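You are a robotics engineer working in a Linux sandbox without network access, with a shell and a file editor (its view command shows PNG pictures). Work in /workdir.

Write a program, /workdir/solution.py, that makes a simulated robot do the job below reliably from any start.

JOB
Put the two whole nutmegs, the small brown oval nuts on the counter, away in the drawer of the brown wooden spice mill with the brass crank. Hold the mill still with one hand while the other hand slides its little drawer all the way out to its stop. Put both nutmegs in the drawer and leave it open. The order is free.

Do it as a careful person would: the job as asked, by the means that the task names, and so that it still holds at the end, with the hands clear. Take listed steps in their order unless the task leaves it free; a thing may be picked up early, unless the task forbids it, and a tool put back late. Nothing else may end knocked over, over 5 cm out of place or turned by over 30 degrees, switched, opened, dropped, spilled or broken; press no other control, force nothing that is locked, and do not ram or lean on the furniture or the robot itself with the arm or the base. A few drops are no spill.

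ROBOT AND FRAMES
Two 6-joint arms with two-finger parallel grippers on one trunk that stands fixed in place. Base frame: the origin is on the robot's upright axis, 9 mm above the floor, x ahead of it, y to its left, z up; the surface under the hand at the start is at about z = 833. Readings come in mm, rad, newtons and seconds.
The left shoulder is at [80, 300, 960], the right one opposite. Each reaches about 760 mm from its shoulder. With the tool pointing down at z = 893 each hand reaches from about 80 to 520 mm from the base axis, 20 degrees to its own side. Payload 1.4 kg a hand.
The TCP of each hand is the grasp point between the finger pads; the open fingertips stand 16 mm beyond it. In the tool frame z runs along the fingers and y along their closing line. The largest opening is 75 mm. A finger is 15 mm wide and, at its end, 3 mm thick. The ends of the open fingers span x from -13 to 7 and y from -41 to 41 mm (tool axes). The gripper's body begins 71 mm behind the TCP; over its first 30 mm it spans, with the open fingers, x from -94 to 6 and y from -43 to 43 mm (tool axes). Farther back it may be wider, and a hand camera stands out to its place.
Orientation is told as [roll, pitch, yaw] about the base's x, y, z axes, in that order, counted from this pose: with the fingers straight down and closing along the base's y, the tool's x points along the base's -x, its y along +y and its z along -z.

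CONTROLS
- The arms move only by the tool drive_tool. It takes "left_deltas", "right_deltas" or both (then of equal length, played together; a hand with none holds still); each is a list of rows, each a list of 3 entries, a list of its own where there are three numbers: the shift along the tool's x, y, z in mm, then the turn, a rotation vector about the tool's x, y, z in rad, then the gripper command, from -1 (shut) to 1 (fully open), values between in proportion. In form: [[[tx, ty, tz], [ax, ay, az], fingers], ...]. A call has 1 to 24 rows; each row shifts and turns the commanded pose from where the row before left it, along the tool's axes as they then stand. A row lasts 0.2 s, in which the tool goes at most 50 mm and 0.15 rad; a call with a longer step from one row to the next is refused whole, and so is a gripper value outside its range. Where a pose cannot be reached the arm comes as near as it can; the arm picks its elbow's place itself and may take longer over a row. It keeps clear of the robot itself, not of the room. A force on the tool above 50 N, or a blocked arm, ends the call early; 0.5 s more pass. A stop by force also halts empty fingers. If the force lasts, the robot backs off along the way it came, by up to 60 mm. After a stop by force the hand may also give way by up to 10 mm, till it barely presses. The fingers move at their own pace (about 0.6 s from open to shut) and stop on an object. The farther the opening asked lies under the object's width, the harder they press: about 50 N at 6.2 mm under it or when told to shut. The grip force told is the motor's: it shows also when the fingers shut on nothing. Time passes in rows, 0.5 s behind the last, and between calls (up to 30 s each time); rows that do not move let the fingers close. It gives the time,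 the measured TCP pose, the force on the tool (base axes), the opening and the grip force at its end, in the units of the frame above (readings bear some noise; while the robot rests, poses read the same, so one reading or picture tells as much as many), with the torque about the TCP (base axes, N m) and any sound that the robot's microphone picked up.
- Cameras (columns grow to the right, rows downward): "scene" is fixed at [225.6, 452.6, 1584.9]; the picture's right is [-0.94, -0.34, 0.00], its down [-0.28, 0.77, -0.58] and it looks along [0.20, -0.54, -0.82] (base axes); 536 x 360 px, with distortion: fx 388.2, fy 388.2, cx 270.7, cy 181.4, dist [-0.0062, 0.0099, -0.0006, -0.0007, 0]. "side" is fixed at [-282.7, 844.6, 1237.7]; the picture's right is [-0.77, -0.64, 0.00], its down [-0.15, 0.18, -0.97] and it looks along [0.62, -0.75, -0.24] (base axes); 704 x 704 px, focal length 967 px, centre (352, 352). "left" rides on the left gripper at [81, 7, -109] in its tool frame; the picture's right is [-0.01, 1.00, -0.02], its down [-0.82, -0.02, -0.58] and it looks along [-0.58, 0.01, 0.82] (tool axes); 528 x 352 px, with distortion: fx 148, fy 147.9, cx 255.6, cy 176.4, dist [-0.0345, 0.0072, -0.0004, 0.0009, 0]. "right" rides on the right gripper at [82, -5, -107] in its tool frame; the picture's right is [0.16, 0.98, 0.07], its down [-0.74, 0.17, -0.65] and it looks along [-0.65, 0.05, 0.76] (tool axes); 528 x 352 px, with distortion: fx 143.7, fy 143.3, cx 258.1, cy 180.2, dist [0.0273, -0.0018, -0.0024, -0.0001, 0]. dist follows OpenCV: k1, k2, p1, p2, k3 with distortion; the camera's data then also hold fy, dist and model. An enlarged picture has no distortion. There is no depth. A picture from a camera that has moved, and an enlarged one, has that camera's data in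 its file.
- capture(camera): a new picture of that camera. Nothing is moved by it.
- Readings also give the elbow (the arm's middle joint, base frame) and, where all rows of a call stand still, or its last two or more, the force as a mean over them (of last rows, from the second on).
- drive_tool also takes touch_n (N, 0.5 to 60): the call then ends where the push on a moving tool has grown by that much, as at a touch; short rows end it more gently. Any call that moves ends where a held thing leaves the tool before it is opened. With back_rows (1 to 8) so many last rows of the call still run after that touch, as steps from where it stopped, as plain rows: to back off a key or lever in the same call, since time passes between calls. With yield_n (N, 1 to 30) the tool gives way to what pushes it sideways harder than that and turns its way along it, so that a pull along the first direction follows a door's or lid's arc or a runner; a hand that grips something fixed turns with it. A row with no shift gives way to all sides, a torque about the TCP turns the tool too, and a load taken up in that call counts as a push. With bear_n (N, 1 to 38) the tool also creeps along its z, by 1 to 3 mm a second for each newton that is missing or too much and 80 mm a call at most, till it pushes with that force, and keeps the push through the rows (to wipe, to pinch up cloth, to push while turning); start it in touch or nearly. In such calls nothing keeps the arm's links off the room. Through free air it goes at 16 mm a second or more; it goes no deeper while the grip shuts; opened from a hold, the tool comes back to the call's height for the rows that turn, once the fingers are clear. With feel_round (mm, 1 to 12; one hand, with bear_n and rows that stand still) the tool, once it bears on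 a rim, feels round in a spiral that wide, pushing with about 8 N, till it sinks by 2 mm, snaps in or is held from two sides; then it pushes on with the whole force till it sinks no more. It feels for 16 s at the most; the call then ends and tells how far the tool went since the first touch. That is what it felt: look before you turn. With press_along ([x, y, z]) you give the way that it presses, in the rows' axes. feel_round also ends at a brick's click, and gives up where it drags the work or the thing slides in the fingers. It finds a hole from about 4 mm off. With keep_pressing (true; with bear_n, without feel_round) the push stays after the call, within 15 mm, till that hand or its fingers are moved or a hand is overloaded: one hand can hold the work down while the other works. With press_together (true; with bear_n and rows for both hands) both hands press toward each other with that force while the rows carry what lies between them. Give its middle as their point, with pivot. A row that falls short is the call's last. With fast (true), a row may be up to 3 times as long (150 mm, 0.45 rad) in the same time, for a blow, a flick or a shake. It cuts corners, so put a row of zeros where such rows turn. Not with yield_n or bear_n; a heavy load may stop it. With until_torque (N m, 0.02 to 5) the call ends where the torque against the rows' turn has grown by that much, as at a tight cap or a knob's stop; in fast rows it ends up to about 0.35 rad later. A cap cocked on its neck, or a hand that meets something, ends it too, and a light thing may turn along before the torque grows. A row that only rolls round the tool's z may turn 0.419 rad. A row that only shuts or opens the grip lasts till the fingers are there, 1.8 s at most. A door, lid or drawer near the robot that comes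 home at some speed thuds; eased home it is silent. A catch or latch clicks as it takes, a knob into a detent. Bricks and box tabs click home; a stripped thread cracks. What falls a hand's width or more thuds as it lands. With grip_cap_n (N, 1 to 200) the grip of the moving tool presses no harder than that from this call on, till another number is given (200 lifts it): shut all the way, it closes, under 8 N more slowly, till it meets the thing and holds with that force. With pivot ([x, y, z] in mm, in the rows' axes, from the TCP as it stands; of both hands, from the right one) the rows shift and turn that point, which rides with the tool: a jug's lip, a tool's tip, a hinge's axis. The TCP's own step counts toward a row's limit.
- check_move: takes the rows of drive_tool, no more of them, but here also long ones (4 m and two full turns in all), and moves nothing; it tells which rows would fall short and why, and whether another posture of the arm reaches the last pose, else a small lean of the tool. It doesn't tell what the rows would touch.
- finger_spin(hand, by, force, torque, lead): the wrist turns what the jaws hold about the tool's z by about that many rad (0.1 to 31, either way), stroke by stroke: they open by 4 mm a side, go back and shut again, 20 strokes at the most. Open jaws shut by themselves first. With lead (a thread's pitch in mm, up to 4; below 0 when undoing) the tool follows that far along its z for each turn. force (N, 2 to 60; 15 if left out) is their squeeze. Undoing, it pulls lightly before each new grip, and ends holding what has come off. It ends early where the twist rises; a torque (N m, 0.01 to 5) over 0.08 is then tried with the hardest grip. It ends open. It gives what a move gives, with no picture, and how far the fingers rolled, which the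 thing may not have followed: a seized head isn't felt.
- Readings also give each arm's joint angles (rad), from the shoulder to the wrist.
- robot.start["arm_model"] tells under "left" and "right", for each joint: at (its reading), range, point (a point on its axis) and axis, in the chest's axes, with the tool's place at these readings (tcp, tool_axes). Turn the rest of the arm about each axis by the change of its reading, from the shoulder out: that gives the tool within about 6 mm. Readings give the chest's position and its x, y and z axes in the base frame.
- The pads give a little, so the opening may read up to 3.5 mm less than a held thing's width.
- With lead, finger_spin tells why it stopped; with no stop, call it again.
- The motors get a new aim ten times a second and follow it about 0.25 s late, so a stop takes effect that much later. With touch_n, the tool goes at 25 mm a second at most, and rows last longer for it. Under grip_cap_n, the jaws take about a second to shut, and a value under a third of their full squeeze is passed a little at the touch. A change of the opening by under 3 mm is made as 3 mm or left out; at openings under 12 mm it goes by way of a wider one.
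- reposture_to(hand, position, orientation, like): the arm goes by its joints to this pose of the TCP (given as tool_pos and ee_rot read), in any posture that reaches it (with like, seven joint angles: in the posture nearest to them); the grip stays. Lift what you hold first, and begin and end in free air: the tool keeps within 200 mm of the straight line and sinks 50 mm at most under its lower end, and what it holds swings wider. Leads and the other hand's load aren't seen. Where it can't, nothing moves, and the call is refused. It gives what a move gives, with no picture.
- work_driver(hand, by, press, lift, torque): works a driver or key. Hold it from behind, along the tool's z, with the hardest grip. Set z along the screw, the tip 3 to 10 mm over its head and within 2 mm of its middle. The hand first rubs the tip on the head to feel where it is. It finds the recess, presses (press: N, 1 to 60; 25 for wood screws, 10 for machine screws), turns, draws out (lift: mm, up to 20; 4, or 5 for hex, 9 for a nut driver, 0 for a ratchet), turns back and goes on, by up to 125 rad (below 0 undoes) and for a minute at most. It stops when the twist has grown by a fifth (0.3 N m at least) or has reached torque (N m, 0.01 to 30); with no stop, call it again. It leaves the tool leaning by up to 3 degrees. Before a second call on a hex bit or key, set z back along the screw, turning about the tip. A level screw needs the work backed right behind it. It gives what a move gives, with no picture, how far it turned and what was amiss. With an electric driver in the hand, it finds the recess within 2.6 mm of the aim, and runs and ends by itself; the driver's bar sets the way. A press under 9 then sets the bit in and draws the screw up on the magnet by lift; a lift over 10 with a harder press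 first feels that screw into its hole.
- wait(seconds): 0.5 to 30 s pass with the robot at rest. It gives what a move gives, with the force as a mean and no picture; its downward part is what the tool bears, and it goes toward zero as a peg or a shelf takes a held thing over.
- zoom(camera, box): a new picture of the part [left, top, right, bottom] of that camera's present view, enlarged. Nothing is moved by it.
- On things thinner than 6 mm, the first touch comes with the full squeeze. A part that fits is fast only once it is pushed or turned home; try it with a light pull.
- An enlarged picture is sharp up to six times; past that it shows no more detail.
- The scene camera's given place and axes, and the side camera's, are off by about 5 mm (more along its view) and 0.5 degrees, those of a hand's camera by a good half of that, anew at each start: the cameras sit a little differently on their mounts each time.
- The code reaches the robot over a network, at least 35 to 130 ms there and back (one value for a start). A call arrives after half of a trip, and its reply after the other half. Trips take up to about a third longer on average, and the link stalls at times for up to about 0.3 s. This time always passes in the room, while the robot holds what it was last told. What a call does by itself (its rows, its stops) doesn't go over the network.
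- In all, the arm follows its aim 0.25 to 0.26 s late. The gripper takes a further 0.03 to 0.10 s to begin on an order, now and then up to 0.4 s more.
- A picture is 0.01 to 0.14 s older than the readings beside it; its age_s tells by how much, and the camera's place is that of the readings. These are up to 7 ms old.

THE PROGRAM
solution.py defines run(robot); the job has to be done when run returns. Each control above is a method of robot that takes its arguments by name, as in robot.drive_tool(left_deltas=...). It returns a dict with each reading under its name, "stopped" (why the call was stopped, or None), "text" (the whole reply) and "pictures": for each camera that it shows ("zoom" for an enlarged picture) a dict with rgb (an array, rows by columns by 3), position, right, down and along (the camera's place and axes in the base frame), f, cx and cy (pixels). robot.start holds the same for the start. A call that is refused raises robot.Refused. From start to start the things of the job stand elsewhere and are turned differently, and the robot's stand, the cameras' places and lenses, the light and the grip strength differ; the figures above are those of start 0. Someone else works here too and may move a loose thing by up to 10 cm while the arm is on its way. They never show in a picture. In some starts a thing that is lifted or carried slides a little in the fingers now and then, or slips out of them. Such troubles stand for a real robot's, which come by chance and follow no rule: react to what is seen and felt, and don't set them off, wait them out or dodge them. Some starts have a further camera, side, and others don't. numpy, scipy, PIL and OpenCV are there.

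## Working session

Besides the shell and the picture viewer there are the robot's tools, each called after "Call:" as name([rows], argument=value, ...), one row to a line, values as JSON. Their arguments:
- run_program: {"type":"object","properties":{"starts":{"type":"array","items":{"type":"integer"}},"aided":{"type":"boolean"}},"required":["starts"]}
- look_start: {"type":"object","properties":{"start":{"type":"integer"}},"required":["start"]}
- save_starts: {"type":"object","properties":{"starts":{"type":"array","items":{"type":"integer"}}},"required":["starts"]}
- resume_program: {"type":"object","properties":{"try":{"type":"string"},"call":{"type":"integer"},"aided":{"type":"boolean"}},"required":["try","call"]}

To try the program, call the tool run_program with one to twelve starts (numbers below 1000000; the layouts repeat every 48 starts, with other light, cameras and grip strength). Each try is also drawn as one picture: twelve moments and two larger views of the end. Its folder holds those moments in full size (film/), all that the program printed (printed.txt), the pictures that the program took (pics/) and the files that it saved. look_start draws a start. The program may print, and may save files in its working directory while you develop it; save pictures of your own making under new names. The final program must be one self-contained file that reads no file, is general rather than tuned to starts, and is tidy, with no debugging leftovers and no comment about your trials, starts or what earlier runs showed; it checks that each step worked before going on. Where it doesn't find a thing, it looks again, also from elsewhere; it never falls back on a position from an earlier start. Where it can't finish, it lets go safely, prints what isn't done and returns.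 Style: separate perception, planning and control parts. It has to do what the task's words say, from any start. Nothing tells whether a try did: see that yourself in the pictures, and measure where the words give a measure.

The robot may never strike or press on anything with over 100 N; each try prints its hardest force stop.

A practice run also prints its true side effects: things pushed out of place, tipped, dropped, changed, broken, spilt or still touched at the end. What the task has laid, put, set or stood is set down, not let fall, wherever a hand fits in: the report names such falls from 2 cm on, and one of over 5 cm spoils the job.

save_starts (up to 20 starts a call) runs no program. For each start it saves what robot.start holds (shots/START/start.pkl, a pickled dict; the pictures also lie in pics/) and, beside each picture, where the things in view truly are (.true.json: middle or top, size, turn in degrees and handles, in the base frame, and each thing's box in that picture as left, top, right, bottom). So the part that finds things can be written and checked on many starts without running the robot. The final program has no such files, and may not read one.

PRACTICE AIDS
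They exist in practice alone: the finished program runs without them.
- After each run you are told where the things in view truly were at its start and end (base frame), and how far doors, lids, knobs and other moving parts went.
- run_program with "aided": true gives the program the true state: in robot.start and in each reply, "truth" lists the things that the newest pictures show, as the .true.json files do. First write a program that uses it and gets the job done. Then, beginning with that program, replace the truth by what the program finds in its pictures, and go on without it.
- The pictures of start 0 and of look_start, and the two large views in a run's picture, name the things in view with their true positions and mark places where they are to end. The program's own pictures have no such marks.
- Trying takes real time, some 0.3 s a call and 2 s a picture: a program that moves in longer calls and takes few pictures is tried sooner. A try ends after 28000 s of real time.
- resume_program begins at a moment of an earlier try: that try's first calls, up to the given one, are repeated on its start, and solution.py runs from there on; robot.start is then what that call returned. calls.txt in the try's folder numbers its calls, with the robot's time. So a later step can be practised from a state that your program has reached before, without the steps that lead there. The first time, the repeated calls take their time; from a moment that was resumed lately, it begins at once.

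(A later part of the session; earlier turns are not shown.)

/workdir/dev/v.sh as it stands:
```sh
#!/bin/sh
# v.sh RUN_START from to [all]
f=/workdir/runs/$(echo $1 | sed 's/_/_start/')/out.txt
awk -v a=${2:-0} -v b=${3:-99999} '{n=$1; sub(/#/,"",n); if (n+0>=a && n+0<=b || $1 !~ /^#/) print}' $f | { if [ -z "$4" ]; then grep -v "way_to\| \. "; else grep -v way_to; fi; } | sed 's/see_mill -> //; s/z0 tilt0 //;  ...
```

```bash
cd /workdir && cat parts/p7_plan.py
```

```text
LIFT = 25.0
HIGH_LIFT = 45.0


@dataclass
class Haul:
    """A hand's grip on the mill and the places (x, y, turn) to carry it through; a single one if it stays."""
    hand: str
    grip: Grasps
    places: list


class Planner:
    """Chooses grasps, places for the mill and collision-free ways from what is known of the scene."""

    def __init__(self, world):
        self.world = world
        self.room = None
        self.nutmegs, self.failed = [], []
        self.random = np.random.default_rng(1)
        self.rims = self.knobs = self.picks = self.drops = None

    def prepare(self):
        """List the grasps that suit a mill of the size found."""
        scale, body = self.world.mill().scale, self.world.bodies["left"]
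        self.rims, self.knobs, self.picks, self.drops = (
            make(scale, body) for make in (rim_grasps, knob_grasps, pick_grasps, drop_grasps))

    def solve(self, hand, poses):
        return self.world.bodies[hand].arm.solve(poses)

    def slack(self, hand, joints):
        return self.world.bodies[hand].arm.slack(joints - self.world[hand, "joints"])

    def nutmeg_distance(self, points, but=None):
        others = [nutmeg for nutmeg in self.nutmegs if but is None or norm(nutmeg - but) > 15]
        return np.min([norm(points - nutmeg) - 13 for nutmeg in others] + [np.full(points.shape[:-1], 999.0)], 0)

    def arm_clearances(self, hand, joints, width, mill, second):
        """Room (mm) that an arm has from the clutter, from mill and counter but for its hand, and from the second arm."""
        centres, radii = self.world.bodies[hand].balls(joints, width)
        large = np.flatnonzero((radii > 10.5) | (radii < 2.2))
        arm = 2 * len(FINGER) + len(PALM)
        nearest = [self.room.distance(centres) - radii - 8, mill.distance(centres[..., arm:, :]) - radii[arm:] - 4,
                   2 * (self.room.above(centres[..., arm:, :]) - radii[arm:] - 2)]
        if second is not None:
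            apart = cdist(centres[..., large, :].reshape(-1, 3), second[0][large]) - second[1][large]
            nearest.append(apart.min(1).reshape(centres.shape[:-2] + large.shape) - radii[large] - 20)
        return np.array([room.min(-1) for room in nearest])

    def way_to(self, hand, goal, width, laden=False):
        """Joint waypoints through free air to a posture; a laden hand stays low over the counter if it can."""
        body, mill, second = self.world.bodies[hand], self.world.mill(), self.world.balls(other(hand))
        centres, radii = body.hand(width)

        def clearances(joints):
            points = apply(body.arm.pose(joints), centres)
            near = np.array([mill.distance(points), self.room.above(points), self.nutmeg_distance(points) + 8])
            return np.vstack([self.arm_clearances(hand, joints, width, mill, second), (near - radii).min(-1) - 4,
                              500 * self.slack(hand, joints)])

        def kept_low(joints):
            tips = body.arm.pose(joints)[..., :3, 3]
            return np.vstack([clearances(joints), self.room.depth(tips) - 20, 220 - self.room.above(tips)])

        for measure, margin in [(kept_low, 24.0)] * laden + [(clearances, 28.0), (clearances, 18.0), (clearances, 8.0)]:
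            path = find_path(self.world.joints(hand), goal, JOINT_LEVERS, measure, margin, 250)
            if path is not None:
                return path
        raise Failure(f"the {hand} arm finds no free way")

    def reach(self, hand, grasps, *poses):
        """The least slack of the joints at each grasp and before it, with the thing at these poses or stacks of poses."""
        return np.min([self.slack(hand, self.solve(hand, pose[..., None, :, :] @ grasps.before(share)))
                       for pose in poses for share in (0, 1)], 0)

    def usable(self, hand, grasps, poses, mill, second=None, count=150):
        """The grasps, out of so many tried, that a hand can take on a thing at each of these poses; best first."""
        slack = self.reach(hand, grasps, *poses)
        grasps = grasps.rated(ease(slack) + tight(200 * (slack - 0.02)), slack > 0.0)
        for failed in self.failed:
            change = inverse(failed) @ poses[0] @ grasps.poses
            alike = (norm(change[:, :3, 3]) < 30) & (np.trace(change, axis1=1, axis2=2) > 2 + 2 * np.cos(0.3))
            grasps = grasps.rated(-0.7 * alike, np.ones(len(grasps), bool))
        if len(grasps) > count:
            grasps = grasps[(np.linspace(0, 1, count) ** 2 * (len(grasps) - count)).astype(int) + np.arange(count)]
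        if not len(grasps):
            return grasps
        tools = np.array([pose @ grasps.before(share) for pose in poses for share in (0, 1)])
        room = self.arm_clearances(hand, self.solve(hand, tools), grasps.width, mill, second).min((0, 1))
        centres, radii = self.world.bodies[hand].hand(grasps.width)
        nutmegs = (self.nutmeg_distance(apply(tools, centres), poses[0][:3, 3]) - radii).min((0, 2))
        return grasps.rated(0.8 * ramp(room, 0, 25) + tight(room) + 0.7 * ramp(nutmegs, -4, 5) - 1.5, room > -4)

    def pick(self, hand, nutmeg, mill=None, count=400):
        """The ways to pick up a nutmeg."""
        mill, place, body = mill or self.world.mill(), frame(position=nutmeg), self.world.bodies[hand]
        grasps = self.usable(hand, self.picks, [place], mill, count=count)
        centres, radii = body.hand(grasps.width)
        room = np.min([mill.distance(apply(place @ grasps.before(share), centres)) - radii for share in (0, 1)], (0, 2))
        lines = nutmeg + np.linspace(-0.2, 0.8, 16)[:, None] * (grasps.before(0.6) @ body.camera)[:, None, :3, 3]
        sight = np.minimum(mill.distance(lines), self.nutmeg_distance(lines, nutmeg)).min(-1)
        return grasps.rated(0.5 * ramp(room, 5, 20) + tight(room - 5) + 0.8 * ramp(sight, 0, 16) - 1.3, room > 1)

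    def free_picks(self, nutmegs):
        """Those of the nutmegs that can be picked up with the mill out of the way, each with either hand's grasps."""
        gone = replace(self.world.mill(), pose=frame())
        picks = [{hand: self.pick(hand, nutmeg, gone).spread(8, 0.4) for hand in HANDS} for nutmeg in nutmegs]
        return [(nutmeg, grasps) for nutmeg, grasps in zip(nutmegs, picks) if any(map(len, grasps.values()))]

    def unhindered(self, hand, nutmeg, grasps, places):
        """For places of the mill, roughly the merit of the best of these picks that it leaves room for."""
        scale, best = self.world.mill().scale, np.full(len(places), -np.inf)
        centres, radii = self.world.bodies[hand].balls(self.solve(hand, shifted(grasps.poses, nutmeg)), grasps.width)
        for merit, points in zip(grasps.merit, centres):
            low = points[:, 2] - radii < self.world.counter() + 170 * scale
            room = (cdist(places[:, :2], points[low, :2]) - radii[low]).min(1) - 60 * scale
            best = np.maximum(best, merit - 3 * ramp(room, 30, -10))
        return best

    def drop(self, hand, mill, taken=(), count=150):
        """The ways to set a nutmeg into the open drawer, preferably away from the spots taken."""
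        spots = apply(self.drops.poses, IN_HAND)
        crowded = sum(3.5 * ramp(norm((spots - spot)[:, :2]), 24, 4) ** 2 for spot in taken)
        return self.usable(hand, replace(self.drops, merit=self.drops.merit - crowded), [mill.pose], mill, count=count)

    def pull(self, hand, mill, second, count=60):
        """The ways to take the knob and pull it beyond the drawer's stop."""
        poses = [mill.pose @ frame(position=[out * mill.scale, 0, 0]) for out in (mill.slide, TRAVEL + 8)]
        return self.usable(hand, self.knobs, poses, mill, second, count)

    def grips(self, hand):
        """The ways to take the mill where it stands."""
        mill = self.world.mill()
        return self.usable(hand, self.rims, [mill.pose], mill, count=400)

    def pose_at(self, places, lift=0.0):
        """The mill's poses at places (x, y, turn)."""
        places = np.asarray(places)
        return frame(turn(places[..., 2:] * UP), places * [1, 1, 0] + (self.world.counter() + np.asarray(lift))[..., None] * UP)

    def borne(self, places):
        """Whether the counter bears the mill at these places."""
        safe = min(72 * self.world.mill().scale, self.room.proven - 1)
        return self.room.depth(np.asarray(places) * [1, 1, 0]) > safe

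    def mill_clearance(self, poses, mill):
        """Room (mm) that the mill has, at these poses, from clutter, nutmegs and the arms' bases."""
        centres, radii = mill.bulk()
        points = apply(poses, centres)
        bases = [norm((points - body.arm.base)[..., :2]) - 110 for body in self.world.bodies.values()]
        return (np.min([self.room.distance(points) - 5, self.nutmeg_distance(points), *bases], 0) - radii).min(-1)

    def crowding(self, places, mill):
        """What it costs that the mill, at these places, is in the way of picking up the nutmegs."""
        centres, radii = mill.bulk()
        return 1.5 * ramp((self.nutmeg_distance(apply(self.pose_at(places), centres)) - radii).min(-1), 45, 10)

    def carry_way(self, hand, grip, goal, rounds):
        """Places through which a hand can carry the mill to a goal; None if there are none."""
        mill, second = self.world.mill(), self.world.balls(other(hand))
        start = place_of(mill.pose)
        if goal is None:
            return [start]

        def clearances(places):
            poses = self.pose_at(places, np.where(self.borne(places), LIFT, HIGH_LIFT))
            joints = self.solve(hand, poses @ grip.poses)
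            return np.vstack([self.arm_clearances(hand, joints, 6.0, replace(mill, pose=frame()), second),
                              self.mill_clearance(self.pose_at(places, 10.0), mill), 300 * self.slack(hand, joints)])

        short = wrap(goal[2] - start[2])
        for change in (short, short - 2 * np.pi * np.sign(short))[:1 + (abs(short) > 2)]:
            path = find_path(start, np.array([*goal[:2], start[2] + change]), PLACE_LEVERS, clearances, 15.0, rounds)
            if path is not None:
                return path
        return None

    def places_for(self, hand, slide):
        """Free places that a hand might bring the mill to, and what the trip to each costs."""
        mill = replace(self.world.mill(), slide=slide)
        steps = np.concatenate([np.arange(-850.0, -60, 45), np.arange(-60, 61, 30), np.arange(85, 851, 45)])
        change = np.stack(grid(steps, steps, np.radians(np.arange(-180, 180, 15))), -1)
        places = place_of(mill.pose) + change
        away = norm(places[:, :2] - self.world.bodies[hand].arm.base[:2])
        near = (away > 270) & (away < 680) & (places[:, 0] > 100)
        places, change = places[near], change[near]
        room = self.mill_clearance(self.pose_at(places), mill)
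        cost = (1.0 + norm(change[:, :2]) / 300 + np.abs(change[:, 2]) / 2.5 + 2.5 * ~self.borne(places)
                + 0.5 * ramp(room, 40, 15) + self.crowding(places, mill))
        return places[room > 15], cost[room > 15]

    def promise(self, hand, grasps, *poses):
        """For stacks of a thing's poses, the merit of the best of these grasps that is within reach."""
        best = np.full(len(poses[0]), -np.inf)
        near = np.flatnonzero(norm(poses[0][:, :2, 3] - self.world.bodies[hand].arm.base[:2]) < 800)
        for part in np.array_split(near, len(near) // 1000 + 1):
            slack = self.reach(hand, grasps, *(pose[part] for pose in poses))
            best[part] = np.where(slack > 0.05, grasps.merit + ease(slack), -np.inf).max(1, initial=-np.inf)
        return best

    def hauls(self, hand, grips, places, gain):
        """Trips to places of a given gain, the most promising first, each with the grips that last through it."""
        lifts = np.where(self.borne(places), LIFT, HIGH_LIFT)
        some = np.argsort(-gain)[:min(4000, np.isfinite(gain).sum())]
        score = gain[some] + self.promise(hand, grips.spread(50, 0.2), self.pose_at(places[some], lifts[some] - 45))
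        while np.isfinite(score.max(initial=-np.inf)):
            k = some[score.argmax()]
            score[norm(offset(places[some], places[k]) * PLACE_LEVERS) < 60] = -np.inf
            mill = replace(self.world.mill(), pose=self.pose_at(places[k], 0 if lifts[k] == LIFT else HIGH_LIFT))
            lasting = grips if lifts[k] == LIFT else replace(grips, backs=grips.backs * 0.01)
            lasting = self.usable(hand, lasting, [mill.pose], mill)
            yield k, mill, replace(lasting, backs=55 * unit(lasting.backs)).spread(4, 0.35)

    def first_possible(self, plans, sources, wanted):
        """The best plan (score, hand, grip, place or None) that has a way; the sources give more till there is one."""
        def candidates():
            tried = []
            for _ in range(12):
                plans.extend(plan for source in sources for more in islice(source, 12) for plan in more)
                plans.sort(key=lambda plan: -plan[0])
                yield from ((plan, 40) for plan in plans[:16])
                tried += plans[:16]
                del plans[:16]
            yield from ((plan, 400) for plan in tried[:8])

        for (_, hand, grip, place), rounds in candidates():
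            way = self.carry_way(hand, grip, place, rounds)
            if way is not None:
                return Haul(hand, grip, way)
        raise Failure(f"no way was found to {wanted}")

    def opening(self, grips):
        """With which of these grips of each hand the mill is to be held, and where, so that the other can pull the drawer."""
        def holds(hand, some, mill, place, cost):
            holders = (self.world.bodies[hand].balls(joints, 6.0) for joints in self.solve(hand, mill.pose @ some.poses))
            pulls = [self.pull(other(hand), mill, holder).best() for holder in holders]
            return [(some.merit[k] + pulls[k] - cost, hand, some[k], place) for k in np.flatnonzero(np.isfinite(pulls))]

        def elsewhere(hand):
            places, cost = self.places_for(hand, TRAVEL)
            poses = self.pose_at(places, np.where(self.borne(places), 0, HIGH_LIFT))
            gain = self.promise(other(hand), self.knobs.spread(40, 0.3), poses) - cost
            for k, mill, lasting in self.hauls(hand, grips[hand], places, gain):
                yield holds(hand, lasting, mill, places[k], cost[k])

        plans = [plan for hand in grips for plan in holds(hand, grips[hand].spread(10, 0.3), self.world.mill(), None, 0)]
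        sources = [elsewhere(hand) for hand in grips if all(plan[0] < -1.6 for plan in plans)]
        return self.first_possible(plans, sources, "hold the mill with one hand and pull its drawer with the other")

    def parking(self, grips, home, nutmegs):
        """A trip, with one of these grips of each hand, to where these nutmegs can be put in, or home if there are none."""
        now, picks = self.world.mill(), self.free_picks(nutmegs)
        change = np.stack(grid(np.arange(-24.0, 25, 12), np.arange(-24.0, 25, 12), np.radians([-12, -6, 0, 6, 12])), -1)
        near = (home + change)[(norm(change[:, :2]) < 28) & self.borne(home + change)]
        near_cost = (norm((near - home) * PLACE_LEVERS) / 80 + self.crowding(near, now)
                     + 0.06 * np.maximum(15 - self.mill_clearance(self.pose_at(near), now), 0)
                     + 0.03 * np.maximum(25 + 60 * now.scale - self.room.depth(near * [1, 1, 0]), 0))

        def stowing(drop, pick):
            return sum(np.max([drop[hand] + pick(hand, nutmeg, grasps[hand]) for hand in HANDS if len(grasps[hand])], 0)
                       .clip(-12) for nutmeg, grasps in picks)

        def worth_at(place):
            mill = replace(now, pose=self.pose_at(place))
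            return stowing({hand: self.drop(hand, mill).best() for hand in HANDS},
                           lambda hand, nutmeg, _: self.pick(hand, nutmeg, mill, 100).best())

        def trips(hand):
            places, cost = near, near_cost
            if picks:
                more, trip = self.places_for(hand, TRAVEL)
                places, cost = np.vstack([places, more[self.borne(more)]]), np.append(cost, trip[self.borne(more)])
            drop = {name: self.promise(name, self.drops.spread(40, 0.3), self.pose_at(places)) for name in HANDS}
            gain = stowing(drop, partial(self.unhindered, places=places)) - cost
            for k, _, lasting in self.hauls(hand, grips[hand], places, gain):
                worth = (worth_at(places[k]) if picks and len(lasting) else 0.0) - cost[k]
                yield [(lasting.merit[n] + worth, hand, lasting[n], places[k]) for n in range(len(lasting))]

        return self.first_possible([], [trips(hand) for hand in grips], "set the mill down where it is wanted")

    def errand(self):
        """The nutmeg to take next, the hand for it, and the spot to lay it on if the other hand is to put it in."""
        drop = {hand: self.drop(hand, self.world.mill()).best() for hand in HANDS}
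        plans = []
        for nutmeg in self.nutmegs:
            pick = {hand: self.pick(hand, nutmeg).best() for hand in HANDS}
            direct = [(pick[hand] + drop[hand], nutmeg, hand, None) for hand in HANDS]
            giver = max(HANDS, key=pick.get)
            relayed = pick[giver] + drop[other(giver)] - 1.0
            plans += direct
            if relayed - 0.4 > max(plan[0] for plan in direct):
                merit, spot = self.handover(nutmeg)
                plans.append((relayed + merit, nutmeg, giver, spot))
        best = max(plans, key=lambda plan: plan[0], default=[-np.inf])
        return best[1:] if np.isfinite(best[0]) else None

    def handover(self, nutmeg, hands=HANDS):
        """The merit and place of the best free spot to lay a nutmeg on, within reach of these hands."""
        spots = np.stack(grid(np.arange(0.0, 720, 30), np.arange(-840.0, 841, 30), nutmeg[2:]), -1)
        room = np.min([self.room.depth(spots) - 20, self.room.distance(spots), self.world.mill().distance(spots) - 20,
                       self.nutmeg_distance(spots, nutmeg) + 10], 0)
        spots, room = spots[room > 45], room[room > 45]
        gain = 0.5 * ramp(room, 45, 110) - 0.5 - norm(spots - nutmeg) / 1500
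        some = self.picks.spread(150, 0.4)
        promise = gain + sum(self.promise(hand, some, frame(position=spots)) for hand in hands)
        rated = [(gain[k] + sum(self.pick(hand, spots[k]).best() for hand in hands), spots[k]) for k in np.argsort(-promise)[:6]]
        return max(rated, key=lambda entry: entry[0], default=(-np.inf, nutmeg))

    def clearing(self):
        """The nutmeg that the drawer would come out over, the hand to take it aside, and the spot; None if there is none."""
        later = copy.copy(self)
        later.world = self.world.varied()
        later.world["works"] = [TRAVEL, self.world.mill().crank]
        for nutmeg in self.nutmegs:
            now, then = (planner.world.mill().distance(nutmeg[None])[0] for planner in (self, later))
            if then < min(45, now - 10):
                pick = {hand: self.pick(hand, nutmeg).best() for hand in HANDS}
                giver = max(HANDS, key=pick.get)
                taker = max(HANDS, key=lambda hand: later.drop(hand, later.world.mill()).best() + (hand == giver))
                merit, spot = later.handover(nutmeg, sorted({giver, taker}))
                if np.isfinite(pick[giver] + merit):
                    return nutmeg, giver, spot
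        return None

    def rest(self, hand, eye):
        """A drawn-in posture that leaves the mill in sight from a place."""
        mill = self.world.mill()
        joints = np.tile(DRAWN_IN, (9, 1))
        joints[:, 0] = np.linspace(-0.8, 0.8, 9)
        centres, radii = self.world.bodies[hand].balls(joints, FULL_OPENING)
        room = (np.minimum(self.room.distance(centres), mill.distance(centres)) - radii).min(1)
        room = np.minimum(room, (cdist(centres.reshape(-1, 3), self.world.balls(other(hand))[0]).reshape(9, -1)).min(1) - 80)
        sight = (norm(np.cross(centres - eye, unit(mill.world([0, 0, 70]) - eye))) - radii) / norm(centres - eye)
        outward = joints[:, 0] * np.sign(self.world.bodies[hand].arm.base[1])
        return joints[np.argmax(3 * ramp(room, 0, 90) + ramp(sight.min(1), 0, 0.2) - 0.5 * np.abs(outward - 0.2))]

    def viewpoint(self, hand, lens, target, used):
        """A posture whose camera looks steeply down on a target and its surroundings, from none of the places used."""
        body, mill = self.world.bodies[hand], self.world.mill()
        joints = self.random.uniform([-1.6, -0.6, 0.45, 0.6, -1.2, -1.85], [1.6, 0.6, 1.5, 1.65, 1.2, 1.85], (12000, 6))
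        cameras = body.arm.pose(joints) @ body.camera
        ring = heading(np.arange(8) * np.pi / 4)
        points = target + np.vstack([ring[::2] * 80, [190 * UP], ring * 170, ring * 300])
        shown = lens.shows(lens.pixels(apply(inverse(cameras), points)), 12)
        sight = cameras[:, :3, 3] - target
        score = (9 * (self.slack(hand, joints) > 0.12) + 2 * shown[:, :5].mean(1) + shown[:, 5:].mean(1) + 1.5 * unit(sight)[:, 2] - ramp(norm(sight), 330, 200)
                 - norm((joints - self.world.joints(hand)) * JOINT_LEVERS) / 2500
                 - sum(0.6 * ramp(norm(cameras[:, :3, 3] - eye), 250, 0) for eye in used))
        joints = joints[np.argsort(-score)[:600]]
        centres, radii = body.balls(joints, FULL_OPENING)
        room = np.minimum(self.arm_clearances(hand, joints, FULL_OPENING, mill, self.world.balls(other(hand))).min(0),
                          (np.minimum(mill.distance(centres), self.room.above(centres) + 30) - radii).min(1))
        return joints[np.argmax(np.minimum(room, 55))]


def ease(slack):
    """What a posture loses in merit for being near the joints' limits."""
    return 1.2 * np.sqrt(ramp(slack, 0.02, 0.25)) - 1.2


def tight(room):
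    """What a grasp loses in merit for lacking some mm of the room wanted."""
    return np.where(room > 0, 0.0, MAKESHIFT + room)


def place_of(pose):
    return np.array([*pose[:2, 3], bearing(pose[:3, 0])])


def offset(places, origin):
    """The shift and the shorter turn from one place to others."""
    change = places - origin
    change[..., 2] = wrap(change[..., 2])
    return change
```

```bash
cd /workdir && cat parts/p6_path.py parts/p2_shapes.py parts/p1_kin.py
```

```text
# ----------------------------------------------------------------------------------------------
# Planning
# ----------------------------------------------------------------------------------------------

JOINT_LEVERS = np.array([500.0, 500.0, 400.0, 250.0, 200.0, 125.0])
PLACE_LEVERS = np.array([1.0, 1.0, 150.0])
# Grasps below this merit eat into the safety margins: no plan counts on them, but they serve if a plan turns out tight.
MAKESHIFT = -15.0


def fill_in(path, levers, step):
    """Points along a path's legs, at most a step (mm, at the levers) apart."""
    legs = [np.linspace(a, b, int(norm((b - a) * levers) / step) + 2)[1:] for a, b in zip(path, path[1:])]
    return np.concatenate([[path[0]]] + legs)


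def find_path(start, goal, levers, clearances, margin, rounds):
    """Waypoints from start to goal that keep a margin in each clearance, less near an end where that one is tight."""
    at_start, at_goal = clearances(np.array([start, goal])).T[..., None] - 2.0
    random = np.random.default_rng(0)

    def free(line):
        from_start, to_goal = norm((line - start) * levers), norm((line - goal) * levers)
        needed = np.minimum(at_start + 0.07 * from_start, at_goal + 0.07 * to_goal)
        return np.all(clearances(line) >= np.minimum(needed, margin), 0)

    def grow(tree, target):
        branch = min(tree, key=lambda nodes: norm((nodes[-1] - target) * levers))
        line = fill_in([branch[-1], target], levers, 12.0)
        count = np.cumprod(free(line)).sum()
        if count == len(line) or count > 3:
            tree.append(branch + [line[count - 1 if count == len(line) else count - 2]])
        return count == len(line)

    trees = [[start]], [[goal]]
    for attempt in range(rounds):
        near, far = trees[attempt % 2], trees[1 - attempt % 2]
        if grow(far, near[-1][-1]):
            break
        spread = min(50 + 4 * attempt, 220) / levers
        grow(far, start + random.random() * (goal - start) + spread * random.normal(size=len(start)))
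    else:
        return None
    path = trees[0][-1] + trees[1][-1][-2::-1]
    for _ in range(30 if len(path) > 2 else 0):
        i, j = np.sort(random.choice(len(path) - 1, 2, replace=False))
        a, b = (path[k] + random.random() * (path[k + 1] - path[k]) for k in (i, j))
        if free(fill_in([a, b], levers, 12.0)).all():
            path = path[:i + 1] + [a, b] + path[j + 1:]
    return path


@dataclass
class Grasps:
    """Tool poses in the axes of a thing, the ways back to where their approaches begin, their merits, and the opening."""
    poses: np.ndarray
    backs: np.ndarray
    merit: np.ndarray
    width: float

    def __getitem__(self, which):
        return Grasps(self.poses[which], self.backs[which], self.merit[which], self.width)

    def __len__(self):
        return len(self.merit)

    def best(self):
        """The highest merit, makeshifts aside."""
        return self.merit[self.merit > MAKESHIFT].max(initial=-np.inf)

    def before(self, share=1.0):
        return shifted(self.poses, share * self.backs)

    def rated(self, gain, usable):
        """The usable ones with their merit raised, best first."""
        better = replace(self, merit=self.merit + gain)[usable]
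        return better[np.argsort(-better.merit)]

    def spread(self, count, apart):
        """So many of the best, leaving out makeshifts and those that are turned nearly as a better one."""
        left, chosen = np.argsort(-self.merit)[:np.sum(self.merit > MAKESHIFT)], []
        while len(left) and len(chosen) < count:
            chosen.append(left[0])
            left = left[np.sum(self.poses[left, :3, :3] * self.poses[left[0], :3, :3], (1, 2)) < 1 + 2 * np.cos(apart)]
        return self[np.array(chosen, int)]

    def clear_of(self, mill, body, touching=(), laden=False):
        """Those whose approach keeps hand and nutmeg off mill and counter; the fingers may touch the parts named."""
        centres, radii = body.hand(self.width)
        fingers = 2 * len(FINGER)
        radii = radii + np.where(np.arange(len(radii)) < fingers, 1.5 + 0.05 * np.maximum(-centres[:, 2], 0), 5.0)
        if laden:
            centres, radii = np.vstack([centres, IN_HAND]), np.append(radii, 13.5 * mill.scale)
        room = np.full(len(self), np.inf)
        for some in np.array_split(np.arange(len(self)), len(self) // 2000 + 1):
            room[some[(apply(self.poses[some], centres)[..., 2] - radii).min(1) <= 0]] = 0.0
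            for share in (0.0, 0.3, 0.65, 1.0):
                some = some[room[some] > 0]
                points = apply(self[some].before(share), centres)
                spare = np.hstack([mill.distance(points[:, :fingers], touching), mill.distance(points[:, fingers:])])
                room[some] = np.minimum(room[some], (spare - radii).min(1))
        return self.rated(ramp(room, 0, 6) - 1, room > 0)


def slanted(slopes, bearings, rolls):
    """Tool poses at the origin that point down by these angles (degrees), along these bearings, with these rolls."""
    slope, toward, roll = np.radians(grid(slopes, bearings, rolls))
    along = np.cos(slope)[:, None] * heading(toward) - np.sin(slope)[:, None] * UP
    return tool_frame(np.zeros(3), along, heading(toward + np.pi / 2)) @ frame(turn(roll[:, None] * UP))


def rim_grasps(scale, body):
    """Pinching the hopper's wall, one finger inside; at the back, the mill's weight works against the pull."""
    around, lean, side = grid(np.radians(np.arange(0, 360, 6.0)), np.radians(np.arange(-60, 61, 10.0)), [1, -1])
    outward = heading(around)
    down = -np.cos(HOPPER_SLOPE) * UP - np.sin(HOPPER_SLOPE) * outward
    normal = np.cos(HOPPER_SLOPE) * outward - np.sin(HOPPER_SLOPE) * UP
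    tangent = np.cross(UP, outward)
    poses = tool_frame(np.zeros(3), np.cos(lean)[:, None] * down + np.sin(lean)[:, None] * tangent, side[:, None] * normal)
    pad = apply(poses, fill_in(np.array(PAD), 1.0, 2.0))
    depth, aside = np.sum(pad * down[:, None], -1), np.sum(pad * tangent[:, None], -1)
    sink = 21.0 * scale - depth.max(1)
    aside[depth + sink[:, None] < 0] = np.nan
    low, high = np.nanmin(aside, 1), np.nanmax(aside, 1)
    hopper = MILL["hopper"]
    rim = scale * (hopper.radii[1] * outward + (hopper.foot[2] + hopper.length) * UP)
    middle = (low + high) / 2 + 4.5 * np.sin(lean)
    poses = shifted(poses, rim - 3.0 * normal + sink[:, None] * down - middle[:, None] * tangent)
    merit = -0.4 * lean ** 2 - 0.2 * (1 + outward[:, 0])
    grasps = Grasps(poses, -55.0 * down, merit, 26.0)[high - low < 46 * scale]
    return grasps.clear_of(Mill(frame(), scale), body, ("hopper",))


def knob_grasps(scale, body):
    """Pinching the drawer's knob across its rim."""
    poses = slanted(np.arange(15, 91, 6.0), np.arange(60, 301, 8.0), np.arange(0, 360, 6.0))
    poses = poses[np.abs(poses[:, 0, 1]) < 0.12]
    poses = shifted(poses @ frame(position=[2, 0, -6]), scale * KNOB)
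    closing = poses[:, :3, 1]
    backs = [0.5, 0, 0.6] - 0.5 * poses[:, :3, 2]
    backs = 45 * unit(backs - closing * np.sum(backs * closing, -1, keepdims=True))
    grasps = Grasps(poses, backs, -2 * np.abs(closing[:, 0]) - 0.4 * closing[:, 2] ** 2, 20 * scale + 16)
    return grasps.clear_of(Mill(frame(), scale), body, ("knob",))


def pick_grasps(scale, body):
    """Pinching a nutmeg whose middle is at the origin, as deep between the pads as the counter allows."""
    slopes = np.concatenate([np.arange(22.5, 50, 2.5), np.arange(50, 91, 8.0)])
    poses = slanted(slopes, np.arange(0, 360, 10.0), np.arange(0, 360, 10.0))
    radius, rise = NUTMEG * scale, np.abs(poses[:, 2, :3])
    inside = (radius - (radius + 3) * rise[:, 1]) / (rise[:, 0] + rise[:, 2])
    corner = np.where(poses[:, 2, :1] < 0, PAD[3], PAD[2])
    held = corner + np.clip(IN_HAND - corner, -inside[:, None], inside[:, None])
    poses = poses @ frame(position=-held)
    centres, radii = body.hand(2 * radius)
    spare = (apply(poses, centres[radii > 3])[..., 2] + radius - radii[radii > 3]).min(1)
    merit = 1.5 * ramp(inside, 1.0, 6) + 0.5 * ramp(spare, 2, 12) - 2.0 - rise[:, 1] - 0.4 * (1 - rise[:, 2])
    backs = 60 * unit(UP - 0.5 * poses[:, :3, 2])
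    merit -= 0.4 * ramp(unit((poses @ body.camera)[:, :3, 3] + backs)[:, 2], 0.75, 0.35)
    return Grasps(poses, backs, merit, 20 * scale + 22)[(inside > 1.0) & (spare > 2)]


def drop_grasps(scale, body):
    """Holding a nutmeg low in the open drawer, on either side of its middle."""
    poses = slanted(np.arange(24, 91, 8.0), np.arange(60, 301, 12.0), np.arange(0, 360, 20.0)) @ frame(position=-IN_HAND)
    out, aside, fall = grid([78.0, 90.0], [-12.0, 0.0, 12.0], [14.0, 20.0, 30.0])
    spots = scale * np.stack([out, aside, np.full_like(out, DRAWER_FLOOR + NUTMEG)], -1) + fall[:, None] * UP
    merit = np.repeat(-0.4 * (fall > 15) - 2.0 * (fall > 25) - 0.5 * (aside == 0), len(poses))
    poses = shifted(poses, spots[:, None]).reshape(-1, 4, 4)
    grasps = Grasps(poses, 58 * scale * unit(UP - 0.3 * poses[:, :3, 2]), merit, 20 * scale + 9)
    return grasps.clear_of(Mill(frame(), scale, TRAVEL), body, laden=True)

# ----------------------------------------------------------------------------------------------
# Shapes of the mill and of the robot
# ----------------------------------------------------------------------------------------------

@dataclass
class Block:
    """A box with rounded edges."""
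    low: tuple
    high: tuple
    edge: float = 1.0

    def corners(self):
        ends = np.array([np.add(self.low, self.edge), np.subtract(self.high, self.edge)])
        return np.array([[x, y, z] for x in ends[:, 0] for y in ends[:, 1] for z in ends[:, 2]])

    def distance(self, points):
        beyond = np.maximum(np.subtract(self.low, points), np.subtract(points, self.high)) + self.edge
        return norm(np.maximum(beyond, 0)) + np.minimum(beyond.max(-1), 0) - self.edge


@dataclass
class Cone:
    """A cut cone with rounded edges that runs from its foot along one of the axes."""
    foot: tuple
    axis: int
    length: float
    radii: tuple
    edge: float = 1.0

    def corners(self):
        ring = np.roll(heading(np.arange(32) * np.pi / 16), self.axis + 1, -1)
        ends = (self.edge, self.length - self.edge)
        return np.concatenate([self.foot + np.eye(3)[self.axis] * end + (radius - self.edge) * ring
                               for end, radius in zip(ends, self.radii)])

    def distance(self, points):
        local = np.roll(np.subtract(points, self.foot), -self.axis - 1, -1)
        slope = (self.radii[1] - self.radii[0]) / self.length
        radius = self.radii[0] + slope * np.clip(local[..., 2], 0, self.length)
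        beyond = np.stack([(norm(local[..., :2]) - radius) / np.hypot(1, slope),
                           np.maximum(-local[..., 2], local[..., 2] - self.length)], -1)
        return norm(np.maximum(beyond, 0)) + np.minimum(beyond.max(-1), 0)


# The mill at its nominal size, in its own axes: x out along the drawer, z up from its foot.
MILL = {
    "plinth": Block((-60, -60, 0), (60, 60, 9), 3.1),
    "case": Block((-50.7, -50.7, 6), (50.7, 50.7, 82)),
    "lid": Block((-55.4, -55.4, 79), (55.4, 55.4, 88), 3.5),
    "hopper": Cone((0, 0, 88), 2, 37.8, (22.3, 42.3), 0.7),
    "post": Block((-45.4, -2.7, 120), (-40.4, 2.7, 141.3)),
    "bar": Block((-45.4, -2.7, 136.7), (0, 2.7, 141.3)),
    "hub": Cone((0, 0, 144), 2, 12.3, (11, 11), 1.5),
    "crank": Block((-6, 0, 149.4), (6, 65, 155.6), 1.5),
    "handle": Cone((0, 65, 155.6), 2, 34.4, (10.9, 12.8), 2.0),
    "front": Block((49, -41, 10), (55.4, 41, 50.2), 1.5),
    "tray": Block((-32, -37, 11), (50, 37, 46)),
    "stem": Cone((54, 0, 30.3), 0, 15, (4.7, 4.7), 0.5),
    "knob": Cone((68, 0, 30.3), 0, 9.7, (10, 10), 3.0),
}
HOLLOWS = {"hopper": Cone((0, 0, 100), 2, 76, (27, 67)), "tray": Block((-30, -34, 15), (46, 34, 120))}
TRAVEL = 64.3
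HOPPER_SLOPE = np.radians(28)
KNOB = np.array([73.0, 0.0, 30.3])
DRAWER_FLOOR = 16.0
NUTMEG = 9.3
NOMINAL_COUNTER = 843.0
COUNTER_HEIGHTS = (840.0, 885.0, 930.0, 975.0)
DRAWER = ("front", "stem", "knob", "tray")
CRANK = ("crank", "handle")
WOOD = ("plinth", "case", "lid", "handle", "front", "tray")


@dataclass(frozen=True)
class Mill:
    """The mill's pose, its size against the nominal one, how far (nominal mm) its drawer is out, and its crank's angle."""
    pose: np.ndarray
    scale: float
    slide: float = 0.0
    crank: float = 0.0

    def world(self, points):
        return apply(self.pose, self.scale * np.asarray(points, float))

    def local(self, points):
        return (points - self.pose[:3, 3]) @ self.pose[:3, :3] / self.scale

    def seat(self, name):
        """The pose of a part in the mill's own axes."""
        if name in CRANK:
            return frame(turn(self.crank * UP))
        return frame(position=[self.slide if name in DRAWER else 0.0, 0.0, 0.0])

    def distance(self, points, skip=()):
        """Distance (mm) of points from the mill; hopper and drawer are hollow."""
        local = self.local(points)
        nearest = Block((-70, -65, 0), (78 + self.slide, 78, 190), 0.0).distance(local)
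        close = nearest < 70
        found = np.full(close.sum(), np.inf)
        for name, part in MILL.items():
            if name not in skip:
                within = apply(inverse(self.seat(name)), local[close])
                solid = part.distance(within)
                if name in HOLLOWS:
                    solid = np.maximum(solid, -HOLLOWS[name].distance(within))
                found = np.minimum(found, solid)
        nearest[close] = found
        return nearest * self.scale

    def bulk(self):
        """Centres, in the axes of its pose, and radii of balls that stand for the mill."""
        spheres = self.scale * np.array(balls([-42, 0, 42], [-42, 0, 42], [18, 66], 24.0) + balls(0, 0, 118, 46.0)
                                        + balls(0, 65, 172, 20.0) + balls(40 + self.slide, [-24, 24], 30, 22.0)
                                        + balls(68 + self.slide, 0, 30, 12.0))
        return spheres[:, :3], spheres[:, 3]


def balls(xs, ys, zs, radius):
    return [(x, y, z, radius) for x in np.atleast_1d(xs) for y in np.atleast_1d(ys) for z in np.atleast_1d(zs)]


# Balls (x, y, z, radius) that fill a finger (y from its pad), the rest of the hand, and the wrist link.
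FINGER = np.array(balls([-4, 4], 2, 14, 2.0) + balls([-11, -4, 4], 2.5, 6, 2.5) + balls([-19, -8, 3], 3, -3, 3.0)
                  + balls([-28, -13, 2], 4.5, -13, 4.5) + balls([-38, -19, 0], 7.5, -24, 6.0)
                  + balls([-55, -37, -19, -2], 10.5, -37, 8.0) + balls([-84, -64, -44, -24, -4], 13.5, -54, 11.0)
                  + balls(3.5, 3, 1.5, 3.0) + balls(2.5, 4, -8, 4.0) + balls(1, 6, -18.5, 5.5))
PALM = np.array(balls([-83, -57, -31, -5], [-32, -11, 11, 32], -75, 13.0) + balls(-82, 0, -96, 16.0)
                + balls(-44, 0, [-105, -135, -165], 31.0) + balls([0, 20, 40, 60], 0, -122, 9.0))
WRIST = np.array(balls([-45, -62], 0, 0, 35.0) + balls(-42, 0, -35, 32.0) + balls(0, [-20, 20], [-74, -48], 34.0))
FULL_OPENING = 75.0
DRAWN_IN = np.array([0.0, -0.45, 1.72, 1.62, 0.0, 0.0])
# The outline of a finger's pad, and where a nutmeg sits between the pads.
PAD = [(-94.0, 0, -60), (-20, 0, 0), (-6, 0, 16), (6, 0, 16), (6, 0, -60)]
IN_HAND = np.array([-1.0, 0.0, 7.5])
# The inner and the outer edge of a finger as its camera sees them.
FINGER_LINES = ([(-2, -0.5, 15), (-14, 0.1, 7), (-32, 1.6, -10), (-50, 3.6, -25)],
                [(6, 3.0, 13), (6, 5.0, 2), (6, 6.7, -9), (6, 13.4, -26), (6, 20.8, -43)])


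class Body:
    """The shape of one arm with its hand and camera, as balls."""

    def __init__(self, arm, camera):
        self.arm = arm
        self.camera = camera
        self.palm = np.vstack([PALM, [*apply(camera, [0, 0, -12]), 12.0]])

    def hand(self, width):
        """Centres, in the tool's axes, and radii of the hand's balls; the fingers come first."""
        finger = FINGER + [0, width / 2, 0, 0]
        both = np.vstack([finger, finger * [1, -1, 1, 1], self.palm])
        return both[:, :3], both[:, 3]

    def balls(self, q, width):
        """Centres, in the base frame, and radii of all balls at these joint angles."""
        joints, wrist, tool = self.arm.chain(q)
        shoulder, elbow, end = (joints[..., k, None, :] for k in range(3))
        side = heading(np.asarray(q)[..., 0, None] + np.pi / 2)
        knuckle = elbow + 58 * np.cross(unit(end - elbow), side) + 14 * unit(end - elbow)
        shares = np.linspace(0, 1, 7)[:-1, None]
        centres, radii = self.hand(width)
        return (np.concatenate([apply(tool, centres), apply(wrist, WRIST[:, :3]), knuckle + shares * (end - knuckle),
                                elbow + shares * (shoulder - elbow)], -2),
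                np.concatenate([radii, WRIST[:, 3], [52, 44, 38, 36, 36, 36], [52, 42, 40, 40, 40, 40]]))


class Arm:
    """Closed-form kinematics of one arm, with its lengths and ranges taken from the robot's model.

    Angles: swing about the upright, shoulder, elbow, wrist pitch, wrist yaw and roll. All are zero
    with the arm stretched straight up.
    """

    JOINTS = [0, 1, 3, 4, 5, 6]

    def __init__(self, model, chest):
        point = np.array(model["point"])[self.JOINTS] + chest
        axis = unit(np.array(model["axis"])[self.JOINTS])
        tool = frame(np.array(model["tool_axes"]).T, np.array(model["tcp"]) + chest)
        side = axis[1]
        ahead = np.cross(side, UP)
        centre = point[5] + axis[5] * ((point[4] - point[5]) @ axis[5])
        links = np.array([point[2] - point[1], point[3] - point[2], centre - point[3]])
        self.base = np.array([point[0][0], point[0][1], point[1][2]])
        self.offset = (point[1] - point[0]) @ ahead
        self.lengths = norm(links)
        self.centre = apply(inverse(tool), centre)
        pitches = np.arctan2(links @ ahead, links[:, 2])
        across = np.cross(side, unit(links[2]))
        self.sign = np.sign([axis[0][2], 1, 1, 1, axis[4] @ across, axis[5] @ tool[:3, 2]])
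        now = np.array([np.arctan2(ahead[1], ahead[0]), pitches[0], wrap(pitches[1] - pitches[0]),
                        wrap(pitches[2] - pitches[1]), -np.arcsin(tool[:3, 2] @ side),
                        np.arctan2(-tool[:3, 1] @ across, tool[:3, 0] @ across)])
        self.zero = now - self.sign * np.array(model["at"])[self.JOINTS]
        ends = self.zero + self.sign * np.array(model["range"])[self.JOINTS].T
        self.low, self.high = ends.min(0), ends.max(0)
        self.low[2] = max(self.low[2], 0.0)

    def chain(self, q):
        """Shoulder, elbow and wrist points, the wrist link's pose and the tool's pose."""
        q = np.asarray(q, float)
        ahead = heading(q[..., 0])
        pitch = np.cumsum(q[..., 1:4], -1)
        points = [self.base + self.offset * ahead]
        for k in range(3):
            link = np.sin(pitch[..., k, None]) * ahead + np.cos(pitch[..., k, None]) * UP
            points.append(points[-1] + self.lengths[k] * link)
        side = heading(q[..., 0] + np.pi / 2)
        across = np.cross(side, link)
        yaw, roll = q[..., 4, None], q[..., 5, None]
        z = np.cos(yaw) * link - np.sin(yaw) * side
        beside = np.cos(yaw) * side + np.sin(yaw) * link
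        x = np.cos(roll) * across + np.sin(roll) * beside
        y = np.cos(roll) * beside - np.sin(roll) * across
        axes = np.stack([x, y, z], -1)
        wrist = frame(np.stack([across, side, link], -1), points[3])
        return np.stack(points[:3], -2), wrist, frame(axes, points[3] - axes @ self.centre)

    def pose(self, q):
        return self.chain(q)[2]

    def rates(self, q):
        """For each joint, the tool's shift and turn (in its own axes) for each rad."""
        poses = self.pose(q[..., None, :] + 1e-4 * np.eye(7, 6))
        steps = inverse(poses[..., 6:, :, :]) @ poses[..., :6, :, :]
        return steps[..., [0, 1, 2, 2, 0, 1], [3, 3, 3, 1, 2, 0]] / 1e-4

    def solve(self, pose):
        """Joint angles of tool poses; the elbow is stretched for those out of reach."""
        centre = apply(pose, self.centre) - self.base
        swing = np.arctan2(centre[..., 1], centre[..., 0])
        ahead, side = heading(swing), heading(swing + np.pi / 2)
        x, y, z = (pose[..., :3, k] for k in range(3))
        yaw = -np.arcsin(np.clip(np.sum(z * side, -1), -1, 1))
        pitch = np.arctan2(np.sum(z * ahead, -1), z[..., 2])
        upper, fore, last = self.lengths
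        out = norm(centre[..., :2]) - self.offset - last * np.sin(pitch)
        rise = centre[..., 2] - last * np.cos(pitch)
        bend = (out ** 2 + rise ** 2 - upper ** 2 - fore ** 2) / (2 * upper * fore)
        elbow = np.arccos(np.clip(bend, -1, 1))
        shoulder = np.arctan2(out, rise) - np.arctan2(fore * np.sin(elbow), upper + fore * np.cos(elbow))
        across = np.cos(pitch)[..., None] * ahead - np.sin(pitch)[..., None] * UP
        roll = np.arctan2(-np.sum(y * across, -1), np.sum(x * across, -1))
        return np.stack([swing, shoulder, elbow, wrap(pitch - shoulder - elbow), yaw, roll], -1)

    def slack(self, q):
        """How far (rad) joint angles stay from their limits, a stretched elbow and a wrist right over the base."""
        out = self.offset + np.sin(np.cumsum(q[..., 1:4], -1)) @ self.lengths
        return np.min([np.minimum(q - self.low, self.high - q).min(-1), 0.4 * (q[..., 2] - 0.25), (out - 50) / 300], 0)
```

```bash
cd /workdir && python dev/ev.py 018_177 | head -50; dev/v.sh 018_177 80 100 | cut -c1-420
```

```text
018_177 L33: survey7 take37 LIFT49 down68 pull79 BACK91 BACK92 BACK100 BACK105 BACK110 BACK115 BACK120 BACK125 LIFT130 down152 rel164 | #90 Setback: the right hand stays 16 mm short of its aim. #91 Setback: reposture_to was refused (it found no way there; nothing moved). #99 Setback: the right arm finds no free way. #104 Setback: the right arm finds no free way. #109 Setback: the right arm finds no free way. #114 Setback: the right arm finds no free way. #119 Setback: the right arm finds no free way. #124 Setback: the right arm finds no free way. #129 Setback: the right arm finds no free way. #168 Not done: the drawer is not out to its stop. #168 Not done: only 0 of the nutmegs went in. #168 Not done: the result was not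 checked. #168 END t 294.4 cpu 121
 #82 right 74/0.95 [5.5 -1.8 -2.3] 
 #83 0.3 mm 0.2 
 #84 right 74/0.97 [5.6 -1.7 -2.3] 
 #86 1.2 mm 0.3 
 #87 right 65/1.00 [5.7 -1.8 -2.3] 
 #88 ! r n6 t141 [455.6 20.9 1021.9] F [-3.4 -4.8 0.6] w 38.8 0 right hand out of reach, approached as far as the arm can: row 3 (row 3: the arm would meet the other arm; short by 3.0 mm and
 #89 ! r n5 t142 [455.8 21.1 1021.2] F [-2.7 -2.4 0.3] w 38.8 0 right hand out of reach, approached as far as the arm can: row 2 (row 2: the arm would meet the other arm; short by 3.0 mm and
 #90 ! r n5 t143 [455.8 21.1 1021.2] F [-2.9 -2.4 -0.9] w 38.8 0 right hand out of reach, approached as far as the arm can: row 2 (row 2: the arm would meet the other arm; short by 3.0 mm an
 #90 15.7 mm 0.3 
#90 PRINT Setback: the right hand stays 16 mm short of its aim.
#90 recover 
#91 PRINT Setback: reposture_to was refused (it found no way there; nothing moved).
#91 recover 
 #95 4.5 mm 0.3 
 #95 answer_pull -> 0.0 
 #96 scene 85/0.97 [5.7 -2.2 -2.4] 
 #97 side 79/0.96 [5.7 -2.1 -2.4] 
 #98 left 134/0.71 109/0.57 [5.2 -1.8 -2.3] 
 #99 right 64/0.93 [5.1 -1.9 -2.2] 
#99 PRINT Setback: the right arm finds no free way.
#99 recover 
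```

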